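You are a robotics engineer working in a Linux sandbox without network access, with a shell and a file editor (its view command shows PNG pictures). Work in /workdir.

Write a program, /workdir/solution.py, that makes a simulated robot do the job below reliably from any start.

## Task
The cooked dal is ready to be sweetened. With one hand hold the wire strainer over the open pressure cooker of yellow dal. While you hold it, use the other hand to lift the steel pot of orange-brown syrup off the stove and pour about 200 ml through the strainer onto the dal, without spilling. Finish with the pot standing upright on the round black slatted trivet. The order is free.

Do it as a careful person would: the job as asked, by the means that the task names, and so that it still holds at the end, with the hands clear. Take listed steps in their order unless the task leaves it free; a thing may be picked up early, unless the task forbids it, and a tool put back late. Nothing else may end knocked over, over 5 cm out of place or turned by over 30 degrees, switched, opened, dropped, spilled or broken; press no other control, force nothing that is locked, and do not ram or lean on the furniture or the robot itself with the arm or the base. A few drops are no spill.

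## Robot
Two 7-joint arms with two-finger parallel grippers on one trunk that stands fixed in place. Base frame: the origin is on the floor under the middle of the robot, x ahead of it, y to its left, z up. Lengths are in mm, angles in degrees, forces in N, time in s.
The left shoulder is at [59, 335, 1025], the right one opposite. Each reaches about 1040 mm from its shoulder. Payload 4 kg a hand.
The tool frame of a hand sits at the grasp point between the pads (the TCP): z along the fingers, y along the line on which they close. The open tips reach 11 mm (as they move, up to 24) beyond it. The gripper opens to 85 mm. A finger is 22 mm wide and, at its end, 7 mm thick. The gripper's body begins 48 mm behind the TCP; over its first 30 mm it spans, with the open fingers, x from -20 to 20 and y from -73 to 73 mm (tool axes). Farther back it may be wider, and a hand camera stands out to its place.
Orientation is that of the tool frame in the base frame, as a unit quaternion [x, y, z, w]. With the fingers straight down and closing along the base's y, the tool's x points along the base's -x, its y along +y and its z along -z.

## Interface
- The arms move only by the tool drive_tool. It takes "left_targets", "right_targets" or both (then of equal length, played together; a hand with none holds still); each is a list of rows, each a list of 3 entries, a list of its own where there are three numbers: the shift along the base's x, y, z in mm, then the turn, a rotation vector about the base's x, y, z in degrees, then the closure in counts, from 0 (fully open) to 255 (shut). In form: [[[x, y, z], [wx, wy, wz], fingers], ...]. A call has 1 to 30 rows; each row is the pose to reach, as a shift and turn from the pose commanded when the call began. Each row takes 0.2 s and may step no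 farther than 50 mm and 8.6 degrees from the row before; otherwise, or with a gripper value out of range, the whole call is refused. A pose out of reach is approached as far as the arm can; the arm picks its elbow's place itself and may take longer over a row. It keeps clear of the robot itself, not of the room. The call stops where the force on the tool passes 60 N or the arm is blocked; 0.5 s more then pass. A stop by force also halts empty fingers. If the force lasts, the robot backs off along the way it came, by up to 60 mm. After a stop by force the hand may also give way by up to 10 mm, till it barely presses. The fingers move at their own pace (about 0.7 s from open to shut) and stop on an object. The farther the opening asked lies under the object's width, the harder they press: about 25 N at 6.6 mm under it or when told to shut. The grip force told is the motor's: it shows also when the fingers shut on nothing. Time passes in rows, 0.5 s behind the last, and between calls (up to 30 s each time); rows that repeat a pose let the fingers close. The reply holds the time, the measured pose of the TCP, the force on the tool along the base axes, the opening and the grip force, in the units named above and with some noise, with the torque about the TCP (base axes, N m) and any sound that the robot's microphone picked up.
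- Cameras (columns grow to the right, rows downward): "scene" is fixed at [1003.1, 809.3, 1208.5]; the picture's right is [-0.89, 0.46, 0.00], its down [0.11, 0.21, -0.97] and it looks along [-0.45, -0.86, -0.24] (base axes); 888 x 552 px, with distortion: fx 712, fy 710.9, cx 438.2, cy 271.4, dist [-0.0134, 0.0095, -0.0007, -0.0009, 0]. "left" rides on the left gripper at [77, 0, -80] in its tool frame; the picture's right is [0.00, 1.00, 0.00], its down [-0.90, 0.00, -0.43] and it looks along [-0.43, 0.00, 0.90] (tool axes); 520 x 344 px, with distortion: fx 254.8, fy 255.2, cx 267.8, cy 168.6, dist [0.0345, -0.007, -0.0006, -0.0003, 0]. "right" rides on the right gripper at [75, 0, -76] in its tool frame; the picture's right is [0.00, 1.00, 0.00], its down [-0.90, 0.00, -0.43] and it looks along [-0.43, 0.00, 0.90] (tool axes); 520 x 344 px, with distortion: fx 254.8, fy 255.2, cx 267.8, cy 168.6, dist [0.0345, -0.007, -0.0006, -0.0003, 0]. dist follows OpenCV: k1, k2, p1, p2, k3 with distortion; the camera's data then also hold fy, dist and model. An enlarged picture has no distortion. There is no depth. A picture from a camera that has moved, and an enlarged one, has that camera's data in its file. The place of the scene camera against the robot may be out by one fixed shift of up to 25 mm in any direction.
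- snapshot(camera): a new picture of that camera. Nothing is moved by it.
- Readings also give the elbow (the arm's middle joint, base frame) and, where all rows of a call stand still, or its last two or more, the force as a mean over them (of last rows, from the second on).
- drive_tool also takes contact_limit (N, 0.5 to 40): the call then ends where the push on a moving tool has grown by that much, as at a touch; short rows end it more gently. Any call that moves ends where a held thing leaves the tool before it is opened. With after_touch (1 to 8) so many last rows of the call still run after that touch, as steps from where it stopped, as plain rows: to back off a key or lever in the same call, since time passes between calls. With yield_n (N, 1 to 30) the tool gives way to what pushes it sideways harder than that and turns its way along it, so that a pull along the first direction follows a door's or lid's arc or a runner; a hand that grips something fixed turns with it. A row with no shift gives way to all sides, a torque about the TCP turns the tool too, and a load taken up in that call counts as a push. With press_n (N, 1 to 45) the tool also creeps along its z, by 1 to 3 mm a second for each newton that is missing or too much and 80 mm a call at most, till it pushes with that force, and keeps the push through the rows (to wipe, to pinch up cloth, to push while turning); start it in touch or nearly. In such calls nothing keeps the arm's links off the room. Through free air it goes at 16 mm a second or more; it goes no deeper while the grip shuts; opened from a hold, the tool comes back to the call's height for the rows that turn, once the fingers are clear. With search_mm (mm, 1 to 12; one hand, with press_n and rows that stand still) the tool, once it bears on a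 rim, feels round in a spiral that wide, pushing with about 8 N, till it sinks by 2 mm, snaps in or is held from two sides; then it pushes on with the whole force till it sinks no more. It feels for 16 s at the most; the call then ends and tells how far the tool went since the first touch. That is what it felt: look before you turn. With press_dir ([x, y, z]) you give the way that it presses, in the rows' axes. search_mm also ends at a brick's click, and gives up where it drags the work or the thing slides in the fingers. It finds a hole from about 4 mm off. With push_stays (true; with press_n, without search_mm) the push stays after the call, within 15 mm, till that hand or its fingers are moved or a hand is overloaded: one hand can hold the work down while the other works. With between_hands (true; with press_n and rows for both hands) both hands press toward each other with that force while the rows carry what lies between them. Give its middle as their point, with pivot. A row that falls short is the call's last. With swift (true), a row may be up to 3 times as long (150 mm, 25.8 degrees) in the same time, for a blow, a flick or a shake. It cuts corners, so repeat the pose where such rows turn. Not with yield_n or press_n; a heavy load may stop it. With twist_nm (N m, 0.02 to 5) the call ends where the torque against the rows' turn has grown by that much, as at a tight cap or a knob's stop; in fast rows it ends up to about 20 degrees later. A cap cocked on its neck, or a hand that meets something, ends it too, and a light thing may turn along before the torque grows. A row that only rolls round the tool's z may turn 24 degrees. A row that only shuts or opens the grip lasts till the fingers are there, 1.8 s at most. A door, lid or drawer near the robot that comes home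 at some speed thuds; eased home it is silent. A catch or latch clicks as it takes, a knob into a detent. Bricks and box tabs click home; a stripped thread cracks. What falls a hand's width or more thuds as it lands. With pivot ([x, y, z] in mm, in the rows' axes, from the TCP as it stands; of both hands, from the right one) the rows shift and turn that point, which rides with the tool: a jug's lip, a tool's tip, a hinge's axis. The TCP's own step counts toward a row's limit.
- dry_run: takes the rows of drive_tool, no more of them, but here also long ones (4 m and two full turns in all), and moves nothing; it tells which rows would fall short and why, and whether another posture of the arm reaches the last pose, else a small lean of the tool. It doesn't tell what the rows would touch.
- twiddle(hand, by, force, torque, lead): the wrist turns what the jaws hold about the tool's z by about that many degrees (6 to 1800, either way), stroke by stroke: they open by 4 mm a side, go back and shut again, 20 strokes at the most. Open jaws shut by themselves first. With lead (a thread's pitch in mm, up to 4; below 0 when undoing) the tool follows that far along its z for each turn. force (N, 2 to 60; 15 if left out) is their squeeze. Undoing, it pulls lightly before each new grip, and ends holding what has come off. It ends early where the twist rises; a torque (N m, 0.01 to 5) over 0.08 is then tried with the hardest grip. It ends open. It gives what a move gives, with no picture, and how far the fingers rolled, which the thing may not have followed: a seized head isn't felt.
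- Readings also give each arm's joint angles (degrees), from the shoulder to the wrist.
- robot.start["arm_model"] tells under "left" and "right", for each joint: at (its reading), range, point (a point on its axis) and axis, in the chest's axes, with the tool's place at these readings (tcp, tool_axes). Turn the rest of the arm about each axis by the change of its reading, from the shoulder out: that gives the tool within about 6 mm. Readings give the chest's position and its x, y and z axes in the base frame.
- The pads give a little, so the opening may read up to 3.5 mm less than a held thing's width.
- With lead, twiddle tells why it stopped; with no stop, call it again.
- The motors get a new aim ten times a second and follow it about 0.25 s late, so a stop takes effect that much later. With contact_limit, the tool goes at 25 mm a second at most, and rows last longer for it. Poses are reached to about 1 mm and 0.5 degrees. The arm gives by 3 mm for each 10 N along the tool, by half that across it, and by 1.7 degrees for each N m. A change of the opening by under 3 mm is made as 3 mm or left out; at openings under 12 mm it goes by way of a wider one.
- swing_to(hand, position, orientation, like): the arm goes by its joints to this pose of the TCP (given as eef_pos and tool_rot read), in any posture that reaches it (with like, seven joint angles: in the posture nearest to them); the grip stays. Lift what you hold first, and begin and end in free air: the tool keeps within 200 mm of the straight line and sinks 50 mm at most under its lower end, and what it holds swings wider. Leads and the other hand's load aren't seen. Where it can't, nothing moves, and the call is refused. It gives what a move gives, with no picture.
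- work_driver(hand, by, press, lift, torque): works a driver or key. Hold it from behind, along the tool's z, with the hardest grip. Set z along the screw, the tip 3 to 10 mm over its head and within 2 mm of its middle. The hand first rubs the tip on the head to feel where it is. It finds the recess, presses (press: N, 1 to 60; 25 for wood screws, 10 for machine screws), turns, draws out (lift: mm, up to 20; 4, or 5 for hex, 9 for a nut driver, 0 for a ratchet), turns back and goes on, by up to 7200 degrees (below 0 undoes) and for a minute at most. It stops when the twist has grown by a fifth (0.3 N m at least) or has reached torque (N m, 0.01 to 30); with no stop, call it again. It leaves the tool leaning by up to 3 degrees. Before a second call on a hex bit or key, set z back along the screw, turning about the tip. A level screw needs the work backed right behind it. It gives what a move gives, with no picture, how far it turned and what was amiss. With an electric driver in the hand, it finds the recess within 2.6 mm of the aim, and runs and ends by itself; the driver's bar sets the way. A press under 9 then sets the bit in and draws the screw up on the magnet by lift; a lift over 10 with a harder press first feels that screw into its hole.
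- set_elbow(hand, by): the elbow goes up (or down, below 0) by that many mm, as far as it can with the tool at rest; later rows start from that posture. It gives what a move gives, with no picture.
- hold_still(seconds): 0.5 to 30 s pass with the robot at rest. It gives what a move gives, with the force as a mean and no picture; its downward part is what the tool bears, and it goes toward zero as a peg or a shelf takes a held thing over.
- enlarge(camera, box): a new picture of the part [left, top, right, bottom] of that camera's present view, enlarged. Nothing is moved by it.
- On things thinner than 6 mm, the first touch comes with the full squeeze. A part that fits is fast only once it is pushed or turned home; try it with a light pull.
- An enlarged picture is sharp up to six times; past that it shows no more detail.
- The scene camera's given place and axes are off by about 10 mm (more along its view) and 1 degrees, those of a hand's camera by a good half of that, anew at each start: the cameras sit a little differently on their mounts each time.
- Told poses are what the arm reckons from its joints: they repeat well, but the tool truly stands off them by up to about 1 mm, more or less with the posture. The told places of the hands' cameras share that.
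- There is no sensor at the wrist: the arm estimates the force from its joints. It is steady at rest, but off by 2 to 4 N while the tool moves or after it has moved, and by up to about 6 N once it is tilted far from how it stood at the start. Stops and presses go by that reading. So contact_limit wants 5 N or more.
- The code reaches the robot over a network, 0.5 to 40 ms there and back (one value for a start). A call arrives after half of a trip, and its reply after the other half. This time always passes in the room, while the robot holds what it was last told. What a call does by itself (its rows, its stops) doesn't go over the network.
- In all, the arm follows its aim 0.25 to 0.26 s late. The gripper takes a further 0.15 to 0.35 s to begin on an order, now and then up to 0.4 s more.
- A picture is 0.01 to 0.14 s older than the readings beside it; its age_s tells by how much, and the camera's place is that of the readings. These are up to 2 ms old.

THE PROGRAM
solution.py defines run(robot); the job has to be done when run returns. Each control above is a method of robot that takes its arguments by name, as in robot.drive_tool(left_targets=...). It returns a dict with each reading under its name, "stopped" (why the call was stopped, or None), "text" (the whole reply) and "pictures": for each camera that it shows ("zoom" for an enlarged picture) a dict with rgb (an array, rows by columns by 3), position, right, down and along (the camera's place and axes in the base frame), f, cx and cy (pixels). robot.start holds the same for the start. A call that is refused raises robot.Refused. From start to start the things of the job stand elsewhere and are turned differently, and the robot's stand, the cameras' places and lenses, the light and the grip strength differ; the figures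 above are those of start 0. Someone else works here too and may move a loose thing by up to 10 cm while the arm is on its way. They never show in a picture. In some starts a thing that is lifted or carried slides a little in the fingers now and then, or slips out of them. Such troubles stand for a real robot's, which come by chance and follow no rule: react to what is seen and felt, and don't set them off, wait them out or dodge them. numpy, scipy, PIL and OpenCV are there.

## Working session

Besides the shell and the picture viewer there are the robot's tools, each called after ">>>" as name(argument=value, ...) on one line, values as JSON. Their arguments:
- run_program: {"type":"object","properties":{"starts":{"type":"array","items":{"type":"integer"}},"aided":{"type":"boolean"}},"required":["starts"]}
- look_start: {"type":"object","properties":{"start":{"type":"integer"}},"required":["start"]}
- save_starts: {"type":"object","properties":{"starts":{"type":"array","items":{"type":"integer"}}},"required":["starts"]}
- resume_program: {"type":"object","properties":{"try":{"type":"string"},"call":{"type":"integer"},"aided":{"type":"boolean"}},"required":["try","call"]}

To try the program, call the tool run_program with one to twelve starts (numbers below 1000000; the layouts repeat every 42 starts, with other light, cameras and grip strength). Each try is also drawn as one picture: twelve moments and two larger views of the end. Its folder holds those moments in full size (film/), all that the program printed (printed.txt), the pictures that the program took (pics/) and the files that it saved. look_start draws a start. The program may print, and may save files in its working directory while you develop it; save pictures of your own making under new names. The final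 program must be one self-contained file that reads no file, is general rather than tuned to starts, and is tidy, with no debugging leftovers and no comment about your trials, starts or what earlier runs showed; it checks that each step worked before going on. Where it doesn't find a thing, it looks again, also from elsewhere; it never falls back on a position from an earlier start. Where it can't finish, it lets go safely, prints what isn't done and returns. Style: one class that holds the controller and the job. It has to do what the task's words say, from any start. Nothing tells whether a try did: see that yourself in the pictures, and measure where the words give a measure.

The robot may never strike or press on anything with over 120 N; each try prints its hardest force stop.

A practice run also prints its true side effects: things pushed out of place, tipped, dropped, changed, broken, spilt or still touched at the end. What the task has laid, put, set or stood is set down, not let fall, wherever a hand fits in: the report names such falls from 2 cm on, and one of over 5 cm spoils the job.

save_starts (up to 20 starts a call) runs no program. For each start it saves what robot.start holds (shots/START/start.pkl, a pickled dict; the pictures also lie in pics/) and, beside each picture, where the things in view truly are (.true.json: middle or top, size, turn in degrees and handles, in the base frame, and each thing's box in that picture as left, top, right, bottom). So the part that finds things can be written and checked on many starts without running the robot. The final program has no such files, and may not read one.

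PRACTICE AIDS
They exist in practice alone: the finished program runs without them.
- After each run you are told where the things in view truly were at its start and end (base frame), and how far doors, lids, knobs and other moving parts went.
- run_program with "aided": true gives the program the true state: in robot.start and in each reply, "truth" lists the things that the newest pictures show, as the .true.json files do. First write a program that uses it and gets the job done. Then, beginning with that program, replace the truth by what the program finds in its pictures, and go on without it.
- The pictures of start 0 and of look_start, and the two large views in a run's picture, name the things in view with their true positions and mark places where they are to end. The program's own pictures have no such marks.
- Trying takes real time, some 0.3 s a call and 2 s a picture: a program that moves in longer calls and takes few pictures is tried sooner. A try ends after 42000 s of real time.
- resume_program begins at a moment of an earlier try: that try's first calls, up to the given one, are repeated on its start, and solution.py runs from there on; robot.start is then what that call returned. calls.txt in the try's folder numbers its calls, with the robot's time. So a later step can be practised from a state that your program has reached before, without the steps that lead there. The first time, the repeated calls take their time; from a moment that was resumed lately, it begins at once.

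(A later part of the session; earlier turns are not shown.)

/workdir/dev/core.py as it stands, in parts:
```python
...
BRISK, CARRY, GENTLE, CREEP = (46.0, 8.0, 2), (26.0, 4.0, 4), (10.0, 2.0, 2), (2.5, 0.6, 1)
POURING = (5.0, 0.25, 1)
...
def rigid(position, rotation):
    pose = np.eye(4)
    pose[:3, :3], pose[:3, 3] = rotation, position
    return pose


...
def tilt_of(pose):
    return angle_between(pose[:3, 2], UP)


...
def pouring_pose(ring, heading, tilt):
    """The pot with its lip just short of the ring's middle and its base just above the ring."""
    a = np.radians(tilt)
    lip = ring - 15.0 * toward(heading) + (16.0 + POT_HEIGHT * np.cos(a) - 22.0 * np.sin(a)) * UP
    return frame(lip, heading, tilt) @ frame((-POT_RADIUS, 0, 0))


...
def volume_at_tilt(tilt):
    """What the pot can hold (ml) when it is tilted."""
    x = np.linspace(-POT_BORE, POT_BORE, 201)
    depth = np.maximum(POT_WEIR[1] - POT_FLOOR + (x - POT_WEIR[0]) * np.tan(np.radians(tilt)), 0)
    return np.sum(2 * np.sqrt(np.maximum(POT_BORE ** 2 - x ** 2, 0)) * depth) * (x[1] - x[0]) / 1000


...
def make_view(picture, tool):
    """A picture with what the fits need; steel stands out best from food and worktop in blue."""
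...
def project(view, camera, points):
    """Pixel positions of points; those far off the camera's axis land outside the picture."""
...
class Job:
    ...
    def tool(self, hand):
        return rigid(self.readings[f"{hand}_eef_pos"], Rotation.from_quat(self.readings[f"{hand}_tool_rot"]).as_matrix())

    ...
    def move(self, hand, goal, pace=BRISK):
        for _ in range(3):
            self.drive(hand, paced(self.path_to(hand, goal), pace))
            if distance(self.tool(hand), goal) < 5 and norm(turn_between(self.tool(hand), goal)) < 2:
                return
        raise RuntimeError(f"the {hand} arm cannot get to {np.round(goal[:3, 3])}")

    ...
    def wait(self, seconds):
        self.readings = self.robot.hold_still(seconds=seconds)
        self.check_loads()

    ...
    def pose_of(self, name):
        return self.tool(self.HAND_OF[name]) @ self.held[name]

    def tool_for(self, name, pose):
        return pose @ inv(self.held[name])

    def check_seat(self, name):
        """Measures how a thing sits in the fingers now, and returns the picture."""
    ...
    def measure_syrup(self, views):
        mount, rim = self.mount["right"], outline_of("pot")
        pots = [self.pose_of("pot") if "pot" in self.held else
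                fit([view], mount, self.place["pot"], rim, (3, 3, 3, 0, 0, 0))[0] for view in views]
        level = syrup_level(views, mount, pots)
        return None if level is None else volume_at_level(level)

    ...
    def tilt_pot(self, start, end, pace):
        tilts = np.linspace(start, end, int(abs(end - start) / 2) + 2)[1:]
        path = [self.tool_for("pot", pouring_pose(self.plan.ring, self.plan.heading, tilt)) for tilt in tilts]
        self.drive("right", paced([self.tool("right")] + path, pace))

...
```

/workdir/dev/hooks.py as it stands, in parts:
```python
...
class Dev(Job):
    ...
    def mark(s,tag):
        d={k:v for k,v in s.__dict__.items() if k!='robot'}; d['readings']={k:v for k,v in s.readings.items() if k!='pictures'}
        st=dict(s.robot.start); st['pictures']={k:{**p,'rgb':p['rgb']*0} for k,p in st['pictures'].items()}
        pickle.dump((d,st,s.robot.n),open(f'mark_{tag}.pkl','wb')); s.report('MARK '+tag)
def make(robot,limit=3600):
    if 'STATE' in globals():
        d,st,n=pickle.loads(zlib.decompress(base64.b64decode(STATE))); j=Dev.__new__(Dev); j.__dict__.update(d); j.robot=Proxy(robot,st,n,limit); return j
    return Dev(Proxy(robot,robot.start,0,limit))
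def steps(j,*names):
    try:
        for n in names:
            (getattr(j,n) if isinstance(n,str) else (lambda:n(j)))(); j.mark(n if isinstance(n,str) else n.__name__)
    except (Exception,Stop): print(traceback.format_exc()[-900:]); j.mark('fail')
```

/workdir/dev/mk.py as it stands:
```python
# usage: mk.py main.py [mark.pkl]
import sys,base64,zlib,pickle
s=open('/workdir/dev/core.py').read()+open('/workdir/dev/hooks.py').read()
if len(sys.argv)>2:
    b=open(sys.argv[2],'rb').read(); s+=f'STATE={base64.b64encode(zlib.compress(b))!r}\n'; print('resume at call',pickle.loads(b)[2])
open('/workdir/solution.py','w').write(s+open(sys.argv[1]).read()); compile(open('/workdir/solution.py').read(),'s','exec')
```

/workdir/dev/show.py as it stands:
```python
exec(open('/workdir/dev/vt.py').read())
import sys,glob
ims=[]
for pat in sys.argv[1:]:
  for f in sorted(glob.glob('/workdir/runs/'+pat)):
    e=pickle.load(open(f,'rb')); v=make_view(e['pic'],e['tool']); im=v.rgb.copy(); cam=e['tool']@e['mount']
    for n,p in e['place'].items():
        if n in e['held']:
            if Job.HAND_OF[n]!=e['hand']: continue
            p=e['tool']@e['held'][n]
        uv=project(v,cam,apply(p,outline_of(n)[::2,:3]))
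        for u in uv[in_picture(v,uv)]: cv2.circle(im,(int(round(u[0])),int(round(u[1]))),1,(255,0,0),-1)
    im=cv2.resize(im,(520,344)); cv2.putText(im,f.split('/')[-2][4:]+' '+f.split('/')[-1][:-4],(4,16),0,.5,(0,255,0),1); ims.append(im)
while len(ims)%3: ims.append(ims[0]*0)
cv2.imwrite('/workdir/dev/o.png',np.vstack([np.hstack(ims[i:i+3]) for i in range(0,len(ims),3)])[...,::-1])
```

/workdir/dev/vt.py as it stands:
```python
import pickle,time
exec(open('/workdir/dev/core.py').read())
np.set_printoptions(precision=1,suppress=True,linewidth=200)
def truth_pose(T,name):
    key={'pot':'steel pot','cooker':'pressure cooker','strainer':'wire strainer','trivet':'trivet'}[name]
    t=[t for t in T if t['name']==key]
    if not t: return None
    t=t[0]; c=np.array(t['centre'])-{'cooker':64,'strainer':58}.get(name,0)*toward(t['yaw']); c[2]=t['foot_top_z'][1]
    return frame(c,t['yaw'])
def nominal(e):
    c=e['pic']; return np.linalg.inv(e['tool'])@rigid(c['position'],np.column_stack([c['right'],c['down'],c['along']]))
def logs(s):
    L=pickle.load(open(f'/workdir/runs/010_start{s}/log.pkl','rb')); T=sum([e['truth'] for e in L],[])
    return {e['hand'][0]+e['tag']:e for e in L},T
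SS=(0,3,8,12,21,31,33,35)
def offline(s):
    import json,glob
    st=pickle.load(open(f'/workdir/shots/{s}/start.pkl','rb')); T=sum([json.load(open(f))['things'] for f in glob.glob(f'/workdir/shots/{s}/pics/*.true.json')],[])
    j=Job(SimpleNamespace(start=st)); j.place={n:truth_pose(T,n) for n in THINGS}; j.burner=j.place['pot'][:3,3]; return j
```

```bash
cd /workdir; sed -n '33,36p' runs/012_start0/trace.txt | cut -c1-330; echo; sed -n '30,42p' runs/012_start2/trace.txt | cut -c1-230; echo;  sed -n '43,50p' runs/012_start34/trace.txt | cut -c1-330; echo; sed -n '27,52p' runs/012_start20/trace.txt | cut -c1-200; tail -5 runs/012_start0/calls.txt | cut -c1-400
python3 dev/show.py '012_start2/v03[038]*' '012_start34/v04[47]*' '012_start0/v033*' '012_start20/v04*' '012_start20/v05*'
```

```text
33 snaps l take_strainer>take>reach_for>look>look n0 t0.0 real3.1 p[0] q[0] wNone gNone F[0] 
34 drive l _run_code>steps>take_strainer>take>set_fingers n4 t57.1 real3.2 p[503.7 250.8 853.6] q[ -6  52 -56  95  60  82  25] w13.5 g24.5 F[-1.3 -0.1  0.6] 
35 drive l _run_code>steps>take_strainer>move>drive n4 t58.4 real2.8 p[503.4 250.9 873.5] q[ -6  50 -56  94  58  84  26] w0.0 g18.5 F[ 0.  -1.4 -1.5] stopped in row 4 (left hand): the held thing left the tool; the commanded pose is now the measured one

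30 snaps l take_strainer>take>reach_for>look>look n0 t0.0 real1.5 p[0] q[0] wNone gNone F[0] 
31 drive l take_strainer>take>reach_for>move>drive n4 t52.1 real3.1 p[460.6  63.8 900.1] q[ -3  51 -70  91  50  74  16] w55.2 g0.1 F[0.9 0.6 0.5] 
32 drive l take>reach_for><genexpr>>feel_toward>drive n6 t54.5 real5.9 p[459.5  63.7 855.1] q[ -2  54 -66  94  53  69  13] w55.2 g0.1 F[ 0.4 -0.5  0.8] 
33 snaps l take_strainer>take>reach_for>look>look n0 t0.0 real2.2 p[0] q[0] wNone gNone F[0] 
34 drive l take_strainer>take>reach_for>move>drive n8 t56.6 real3.9 p[459.8  63.5 925.2] q[ -3  50 -71  88  48  77  17] w55.2 g0.0 F[ 0.5 -0.7 -0.5] 
35 drive l take_strainer>take>rise>move>drive n5 t58.3 real3.6 p[ 459.5   63.3 1090.1] q[ -1  41 -76  67  40  99  26] w55.2 g0.1 F[ 0.4 -1.   0.2] 
36 drive l _run_code>steps>take_strainer>take>set_fingers n1 t59.4 real2.3 p[ 459.5   63.6 1089. ] q[ -1  41 -76  67  40  99  26] w85.2 g0.1 F[ 0.3 -0.9  0.6] 
37 drive l take>find>find>move>drive n9 t61.7 real4.5 p[ 429.9   98.6 1132.9] q[-17  21 -71  80  24  83 -21] w85.2 g0.2 F[-0.3 -0.8 -0.1] 
38 snaps l take>find>find>look>look n0 t0.0 real2.1 p[0] q[0] wNone gNone F[0] 
39 drive l take_strainer>take>reach_for>move>drive n10 t65.6 real7.6 p[ 511.5   80.7 1052.8] q[ 47  51  28  36   3 118  51] w55.2 g0.1 F[ 1.1  0.2 -0.1] 
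40 drive l take_strainer>take>reach_for>move>drive n3 t66.5 real2.1 p[ 515.8   79.5 1049.9] q[ 48  52  28  35   5 118  52] w55.2 g0.1 F[ 0.6 -0.2  0.2] 
41 drive l take_strainer>take>reach_for>move>drive n2 t67.5 real2.1 p[ 521.6   79.  1045.5] q[ 50  54  33  34   4 118  57] w55.2 g0.0 F[0.2 0.3 0.1] 

43 drive l take>reach_for><genexpr>>feel_toward>drive n6 t81.1 real3.9 p[485.2 -22.6 834.7] q[ -8  74 -82 122 121  64  97] w55.1 g0.1 F[-0.8  1.2  3.4] 
44 snaps l take_strainer>take>reach_for>look>look n0 t0.0 real6.0 p[0] q[0] wNone gNone F[0] 
45 drive l _run_code>steps>take_strainer>take>set_fingers n4 t83.7 real4.2 p[485.9 -21.8 834.7] q[ -8  73 -82 122 121  64  97] w13.7 g19.6 F[-0.6  1.1  3. ] 
46 drive l _run_code>steps>take_strainer>move>drive n4 t85.0 real2.6 p[485.3 -22.2 854.9] q[ -9  71 -84 121 117  63  98] w14.1 g19.8 F[0.  0.  0.2] 
47 snaps l take_strainer>check_seat>check_seat>look>look n0 t0.0 real1.5 p[0] q[0] wNone gNone F[0] 
48 drive l take_pot>make_way>lift_to>move>drive n9 t87.0 real5.9 p[485.8 -21.5 970.1] q[-13  59 -96 114  96  64 111] w0.0 g16.2 F[0.  0.5 0.3] stopped in row 7 (left hand): the held thing left the tool; the commanded pose is now the measured one

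27 drive l take>reach_for>rise>move>drive n2 t47.6 real4.8 p[ 416.8  303.1 1089.9] q[-70  33 -97  94  20  80  87] w55.2 g0.0 F[ 1.5 -1.5 -0.2] 
28 drive l take_strainer>take>reach_for>move>drive n27 t53.5 real11.1 p[ 433.7  300.3 1039.1] q[-41  17 -34  97 -16  75 -73] w55.2 g0.2 F[ 1.2  1.3 -1. ] 
29 drive l take_strainer>take>reach_for>move>drive n8 t55.7 real5.9 p[432.9 299.6 917.2] q[-39  27 -33 110 -13  53 -70] w55.2 g0.0 F[ 0.7  1.9 -0.1] 
30 snaps l take_strainer>take>reach_for>look>look n0 t0.0 real1.6 p[0] q[0] wNone gNone F[0] 
31 drive l take_strainer>take>reach_for>move>drive n4 t57.0 real2.8 p[433.2 288.8 895.1] q[-37  29 -32 112 -13  49 -71] w55.2 g0.0 F[1.3 0.5 0.6] 
32 drive l take>reach_for><genexpr>>feel_toward>drive n6 t59.4 real4.8 p[431.6 269.9 854. ] q[-33  34 -31 115 -12  41 -71] w55.2 g0.0 F[ 1.3 -0.2  1. ] 
33 snaps l take_strainer>take>reach_for>look>look n0 t0.0 real3.3 p[0] q[0] wNone gNone F[0] 
34 drive l _run_code>steps>take_strainer>take>set_fingers n4 t61.6 real5.1 p[432.6 269.8 854.3] q[-33  34 -31 114 -12  41 -71] w13.6 g36.5 F[ 1.2 -0.3  0.9] 
35 drive l _run_code>steps>take_strainer>move>drive n4 t63.0 real4.0 p[432.5 270.7 874.3] q[-34  32 -33 113 -12  44 -73] w13.6 g37.3 F[ 2.   0.7 -0.9] 
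36 snaps l take_strainer>check_seat>check_seat>look>look n0 t0.0 real2.0 p[0] q[0] wNone gNone F[0] 
37 drive l take_pot>make_way>lift_to>move>drive n8 t65.2 real6.5 p[432.3 270.7 997.6] q[-36  19 -34 102 -16  66 -76] w13.6 g37.0 F[ 0.4  0.3 -0.1] 
38 drive l steps>take_pot>make_way>move>drive n18 t69.4 real11.7 p[537.5 -85.7 997.1] q[  18   37  -25   73   -3   54 -135] w13.6 g36.9 F[1.1 1.  0.5] 
39 drive r take_pot>take>reach_for>move>drive n12 t73.1 real7.3 p[ 794.5 -124.2 1054.9] q[  1  42 -39  66  56  46 -87] w55.2 g0.1 F[ 1.4  0.1 -2.4] 
40 drive r take_pot>take>reach_for>move>drive n4 t75.2 real7.3 p[ 793.1 -121.4 1054.5] q[  2  42 -38  66  56  46 -88] w55.2 g0.1 F[ 1.1 -0.5 -1.6] 
41 snaps r take_pot>take>reach_for>look>look n0 t0.0 real5.3 p[0] q[0] wNone gNone F[0] 
42 drive r take_pot>take>reach_for>move>drive n4 t76.5 real2.6 p[ 808.3 -120.9 1040.4] q[  2  45 -38  64  56  45 -87] w55.2 g0.1 F[-0.6  0.2 -1.2] 
43 drive r take>reach_for><genexpr>>feel_toward>drive n6 t78.9 real4.4 p[ 836.4 -119.2 1006.7] q[  3  50 -37  60  59  44 -88] w55.2 g0.1 F[-1.1 -0.3 -0.7] 
44 snaps r take_pot>take>reach_for>look>look n0 t0.0 real2.0 p[0] q[0] wNone gNone F[0] 
45 drive r _run_code>steps>take_pot>take>set_fingers n4 t81.1 real8.3 p[ 836.2 -119.2 1006.7] q[  4  50 -37  60  59  45 -87] w15.2 g36.7 F[ 0.8  0.6 -1. ] 
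46 drive r _run_module_as_main>_run_code>steps>take_pot>drive n9 t84.2 real13.9 p[ 823.3 -124.6 1036.5] q[  2  47 -38  61  57  46 -86] w15.2 g36.8 F[  0.5   0.5 -10.9] 
47 snaps r take_pot>check_seat>check_seat>look>look n0 t0.0 real2.1 p[0] q[0] wNone gNone F[0] 
48 drive l steps>line_up>make_way>move>drive n4 t85.7 real4.9 p[538.  -85.2 998.2] q[  18   37  -25   73   -3   54 -135] w13.6 g36.6 F[-0.5  0.8 -0.3] 
49 drive r _run_code>steps>line_up>move>drive n26 t92.3 real29.8 p[ 606.7 -655.8 1036.5] q[-74  68 -90  55  36  79  19] w15.2 g36.8 F[ -0.6  -0.2 -10. ] 
50 drive l _run_code>steps>line_up>move>drive n11 t95.2 real9.7 p[ 537.2 -284.7  997.3] q[  43   57  -18   30    3   72 -150] w13.6 g36.8 F[0.6 1.4 1.3] 
51 snaps l line_up>check_seat>check_seat>look>look n0 t0.0 real1.6 p[0] q[0] wNone gNone F[0] 
52 drive l _run_code>steps>line_up>move>drive n6 t97.0 real6.1 p[ 538.5 -285.2  947.7] q[  42   58  -18   37    2   64 -149] w13.6 g37.2 F[ 2.6  1.1 -0.4] 
31 52.5 s drive_tool
32 54.9 s drive_tool
33 54.9 s snapshot
34 57.1 s drive_tool
35 58.4 s drive_tool
```

View /workdir/dev/o.png

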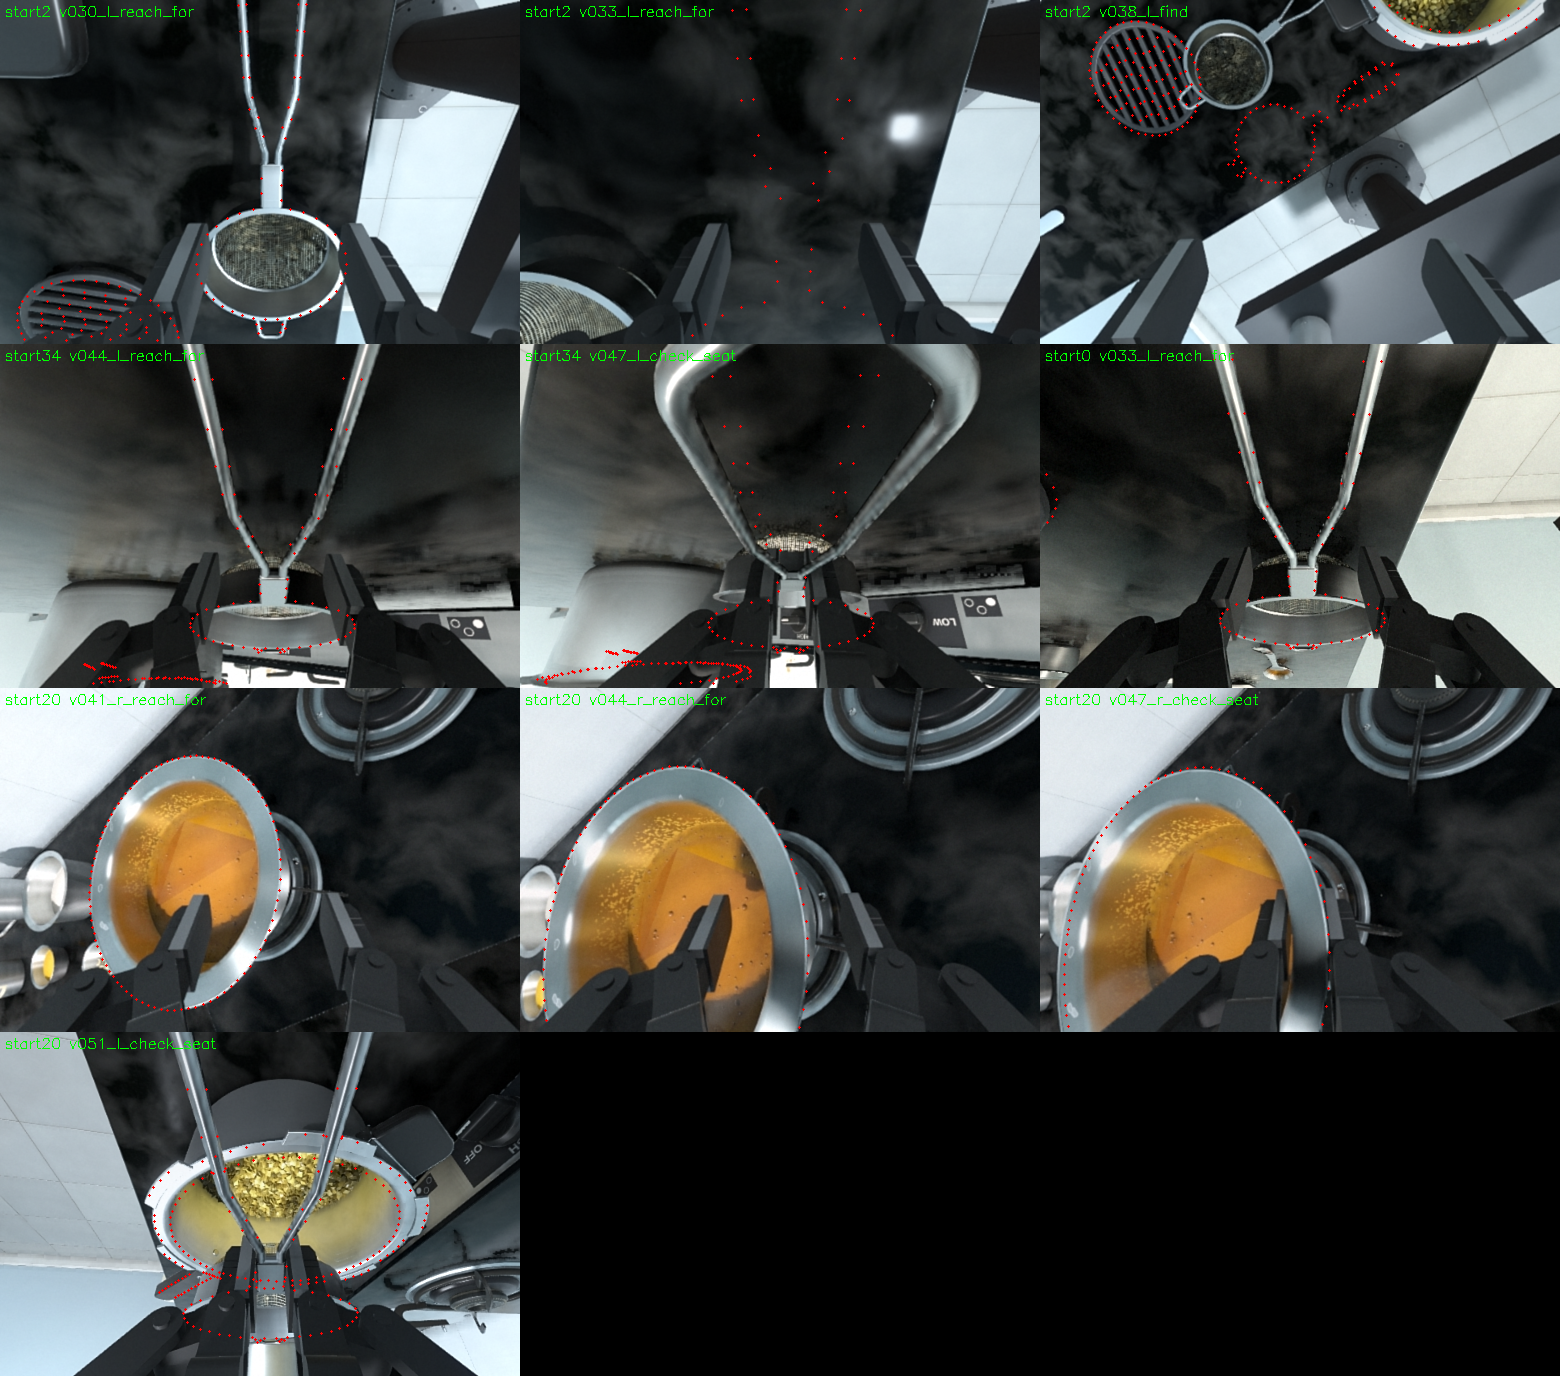

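```bash
cd /workdir
cat > dev/r3.py <<'E'
def pics(j,tag,cams=('right','scene')):
    for c in cams:
        if c=='scene':
            p=j.robot.start['pictures']['scene']; v=make_view(p,np.eye(4)); cam=rigid(p['position'],np.column_stack([p['right'],p['down'],p['along']])); u=project(v,cam,j.plan.ring[None]+[0,0,30])[0]
            h=170*p['f']/norm(j.plan.ring-cam[:3,3]); r=j.robot.enlarge(camera='scene',box=[int(x) for x in (max(u[0]-1.5*h,0),max(u[1]-h,0),min(u[0]+1.5*h,887),min(u[1]+h,551))])['pictures']['zoom']
        else: r=j.robot.snapshot(camera=c)['pictures'][c]
        pickle.dump(dict(pic=r,tool=j.tool(c if c!='scene' else 'right'),hand=c,mount=j.mount.get(c),held=j.held,place=j.place),open(f'p_{tag}_{c}.pkl','wb'))
    print(tag,'tilt',round(tilt_of(j.pose_of('pot')),2),'F',j.readings['right_force'],j.readings['left_force'],'w',j.readings['right_gripper_width'])
def exp(j):
    j.measure_syrup([j.check_seat('pot')])
    j.move("right", j.tool_for("pot", pouring_pose(j.plan.ring, j.plan.heading, 0)), CARRY); pics(j,'00')
    j.tilt_pot(0,22,GENTLE); pics(j,'22',('right','scene','left')); j.mark('t22')
    j.tilt_pot(22,26,POURING); pics(j,'26'); j.tilt_pot(26,28,POURING); pics(j,'28'); j.tilt_pot(28,31,POURING); pics(j,'31',('right','scene','left')); j.wait(3); pics(j,'31w')
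    j.tilt_pot(31,0,GENTLE); j.measure_syrup([j.check_seat('pot')]); j.mark('back1')
    j.tilt_pot(0,29,GENTLE); j.tilt_pot(29,38,POURING); pics(j,'38',('right','scene','left')); j.wait(3); pics(j,'38w')
    j.tilt_pot(38,0,GENTLE); j.measure_syrup([j.check_seat('pot')]); pics(j,'end',('left',))
def run(robot):
    j=make(robot,2000); print([(t,round(volume_at_tilt(t))) for t in (22,26,28,31,34,38)]); steps(j,exp)
E
python3 dev/mk.py dev/r3.py runs/012_start20/mark_line_up.pkl
```

```text
resume at call 52
```

>>> resume_program(try="012_start20", call=52, aided=true)

```text
start 20: the program ran to its end; ended at 113 s after 15 calls; force stops 0; side effects: strainer was pushed out of place; syrup pot is still touched; strainer is still touched; picture: runs/013_start20/film.png
truly, at the start (base frame, mm): wire strainer middle [431.0, 247.0, 824.0], turned 86.0 degrees; steel pot middle [869.0, -50.0, 982.0], turned -90.0 degrees; pressure cooker middle [534.0, -442.0, 858.0], turned -122.0 degrees; trivet middle [535.0, -62.0, 808.0], turned -69.0 degrees; rear burner knob middle [720.0, -275.0, 855.0], turned to 0.0 degrees (shut 0.0, open 170.0); left burner knob middle [720.0, -110.0, 855.0], turned to 0.0 degrees (shut 0.0, open 170.0)
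truly, at the end (base frame, mm): wire strainer middle [542.0, -308.0, 918.0], turned 100.0 degrees; steel pot middle [568.0, -478.0, 1023.0], turned -43.0 degrees; pressure cooker middle [534.0, -442.0, 858.0], turned -122.0 degrees; trivet middle [535.0, -62.0, 808.0], turned -69.0 degrees; rear burner knob middle [720.0, -275.0, 855.0], turned to 0.0 degrees (shut 0.0, open 170.0); right burner knob middle [720.0, -440.0, 855.0], turned to 0.0 degrees (shut 0.0, open 170.0); left burner knob middle [720.0, -110.0, 855.0], turned to 0.0 degrees (shut 0.0, open 170.0); burner head middle [869.0, -500.0, 918.0], turned -90.0 degrees; pan support middle [869.0, -500.0, 924.0], turned -90.0 degrees; burner head middle [869.0, -50.0, 918.0], turned -90.0 degrees; pan support middle [870.0, -53.0, 924.0], turned -90.0 degrees; small frying pan middle [725.0, -843.0, 835.0], turned -86.0 degrees; sponge middle [860.0, -685.0, 816.0]; burner head middle [975.0, -275.0, 918.0], turned -90.0 degrees; pan support middle [975.0, -276.0, 924.0], turned -90.0 degrees
truly, parts that move: rear burner knob turns from 0 (shut) to 170 (open) degrees: 0 at the start, 0 to 0 on the way, 0 at the end; left burner knob turns from 0 (shut) to 170 (open) degrees: 0 at the start, 0 to 0 on the way, 0 at the end; tongs arm turns from 0 (shut) to 32 (open) degrees: 9 at the start, 9 to 9 on the way, 9 at the end; right burner knob turns from 0 (shut) to 170 (open) degrees: 0 at the start, 0 to 0 on the way, 0 at the end; left vessel cupboard door turns from 0 (shut) to 108 (open) degrees: 0 at the start, 0 to 0 on the way, 0 at the end
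[(22, 634), (26, 540), (28, 492), (31, 426), (34, 368), (38, 304)]
[53 t97 r2] seat moved [ 0.3 -0.3 -0.4] [-0.1 -0.2  0. ] w 15.2 | pot err [ 0.7  0.1 -2. ] yaw 0 tilt 0.2/0
   syrup 507
00 tilt 0.21 F [-0.9, 0.0, -10.0] [2.7, 1.1, -0.3] w 15.2
22 tilt 22.04 F [0.4, -0.5, -11.5] [2.6, 0.9, -0.3] w 15.2
[60 t103 r476] MARK t22
26 tilt 25.9 F [0.2, 0.6, -9.6] [2.4, 1.1, -0.1] w 15.6
28 tilt 28.1 F [-0.7, 0.3, -8.9] [2.6, 1.1, -0.1] w 15.6
~~~~~~~~~^^
  File "solution.py", line 965, in <lambda>
    (getattr(j,n) if isinstance(n,str) else (lambda:n(j)))(); j.mark(n if isinstance(n,str) else n.__name__)
                                                    ~^^^
  File "solution.py", line 980, in exp
    j.tilt_pot(22,26,POURING); pics(j,'26'); j.tilt_pot(26,28,POURING); pics(j,'28'); j.tilt_pot(28,31,POURING); pics(j,'31',('right','scene','left')); j.wait(3); pics(j,'31w')
                                                                                                                 ~~~~^^^^^^^^^^^^^^^^^^^^^^^^^^^^^^^^^
  File "solution.py", line 973, in pics
    else: r=j.robot.snapshot(camera=c)['pictures'][c]
            ~~~~~~~~~~~~~~~~^^^^^^^^^^
  File "solution.py", line 918, in call
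    if time.time()-s.t0>s.limit: raise Stop('watchdog')
                                 ^^^^^^^^^^^^^^^^^^^^^^
<run_path>.Stop: watchdog

[67 t113 r3179] MARK fail
```

```bash
cd /workdir; ls runs | tail -20; cat runs/013_start20/trace.txt; cat runs/013_start20/printed.txt; ls runs/013_start20
```

```text
008_start4
008_start5
009_start5
010_start0
010_start12
010_start21
010_start3
010_start31
010_start33
010_start35
010_start8
011_start0
011_start2
011_start33
011_start34
012_start0
012_start2
012_start20
012_start34
013_start20
53 snaps r exp>check_seat>check_seat>look>look n0 t0.0 real2.3 p[0] q[0] wNone gNone F[0] 
54 drive r steps><lambda>>exp>move>drive n8 t100.0 real10.3 p[ 586.7 -542.2 1020.1] q[-79  63 -91  81  36  62   5] w15.2 g36.8 F[ -0.9   0.  -10. ] 
55 snaps r _run_code>steps><lambda>>exp>pics n0 t0.0 real2.7 p[0] q[0] wNone gNone F[0] 
56 enlar r _run_code>steps><lambda>>exp>pics n0 t0.0 real1.0 p[0] q[0] wNone gNone F[0] 
57 drive r steps><lambda>>exp>tilt_pot>drive n13 t103.2 real436.7 p[ 584.1 -534.3 1070.9] q[-80  48 -91  89  45  56   0] w15.2 g36.8 F[  0.4  -0.5 -11.5] 
58 snaps r _run_code>steps><lambda>>exp>pics n0 t0.0 real5.5 p[0] q[0] wNone gNone F[0] 
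59 enlar r _run_code>steps><lambda>>exp>pics n0 t0.0 real10.1 p[0] q[0] wNone gNone F[0] 
60 snaps l _run_code>steps><lambda>>exp>pics n0 t0.0 real7.4 p[0] q[0] wNone gNone F[0] 
61 drive r steps><lambda>>exp>tilt_pot>drive n16 t107.2 real601.5 p[ 584.2 -531.8 1077.5] q[-80  45 -90  91  47  55  -1] w15.6 g36.7 F[ 0.2  0.6 -9.6] 
62 snaps r _run_code>steps><lambda>>exp>pics n0 t0.0 real6.7 p[0] q[0] wNone gNone F[0] 
63 enlar r _run_code>steps><lambda>>exp>pics n0 t0.0 real3.8 p[0] q[0] wNone gNone F[0] 
64 drive r steps><lambda>>exp>tilt_pot>drive n9 t109.6 real601.2 p[ 584.  -528.9 1081.7] q[-80  43 -90  92  48  54  -2] w15.6 g36.6 F[-0.7  0.3 -8.9] 
65 snaps r _run_code>steps><lambda>>exp>pics n0 t0.0 real8.7 p[0] q[0] wNone gNone F[0] 
66 enlar r _run_code>steps><lambda>>exp>pics n0 t0.0 real15.8 p[0] q[0] wNone gNone F[0] 
67 drive r steps><lambda>>exp>tilt_pot>drive n12 t112.6 real1464.7 p[ 582.9 -525.3 1086.8] q[-80  41 -90  93  49  53  -3] w15.6 g36.8 F[ 0.7  1.6 -9.1] 
[(22, 634), (26, 540), (28, 492), (31, 426), (34, 368), (38, 304)]
[53 t97 r2] seat moved [ 0.3 -0.3 -0.4] [-0.1 -0.2  0. ] w 15.2 | pot err [ 0.7  0.1 -2. ] yaw 0 tilt 0.2/0
   syrup 507
00 tilt 0.21 F [-0.9, 0.0, -10.0] [2.7, 1.1, -0.3] w 15.2
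22 tilt 22.04 F [0.4, -0.5, -11.5] [2.6, 0.9, -0.3] w 15.2
[60 t103 r476] MARK t22
26 tilt 25.9 F [0.2, 0.6, -9.6] [2.4, 1.1, -0.1] w 15.6
28 tilt 28.1 F [-0.7, 0.3, -8.9] [2.6, 1.1, -0.1] w 15.6
~~~~~~~~~^^
  File "solution.py", line 965, in <lambda>
    (getattr(j,n) if isinstance(n,str) else (lambda:n(j)))(); j.mark(n if isinstance(n,str) else n.__name__)
                                                    ~^^^
  File "solution.py", line 980, in exp
    j.tilt_pot(22,26,POURING); pics(j,'26'); j.tilt_pot(26,28,POURING); pics(j,'28'); j.tilt_pot(28,31,POURING); pics(j,'31',('right','scene','left')); j.wait(3); pics(j,'31w')
                                                                                                                 ~~~~^^^^^^^^^^^^^^^^^^^^^^^^^^^^^^^^^
  File "solution.py", line 973, in pics
    else: r=j.robot.snapshot(camera=c)['pictures'][c]
            ~~~~~~~~~~~~~~~~^^^^^^^^^^
  File "solution.py", line 918, in call
    if time.time()-s.t0>s.limit: raise Stop('watchdog')
                                 ^^^^^^^^^^^^^^^^^^^^^^
<run_path>.Stop: watchdog

[67 t113 r3179] MARK fail
calls.txt
film
film.png
mark_fail.pkl
mark_t22.pkl
p_00_right.pkl
p_00_scene.pkl
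p_22_left.pkl
p_22_right.pkl
p_22_scene.pkl
p_26_right.pkl
p_26_scene.pkl
p_28_right.pkl
p_28_scene.pkl
pics
printed.txt
solution.py
trace.txt
v053_r_check_seat.pkl
```

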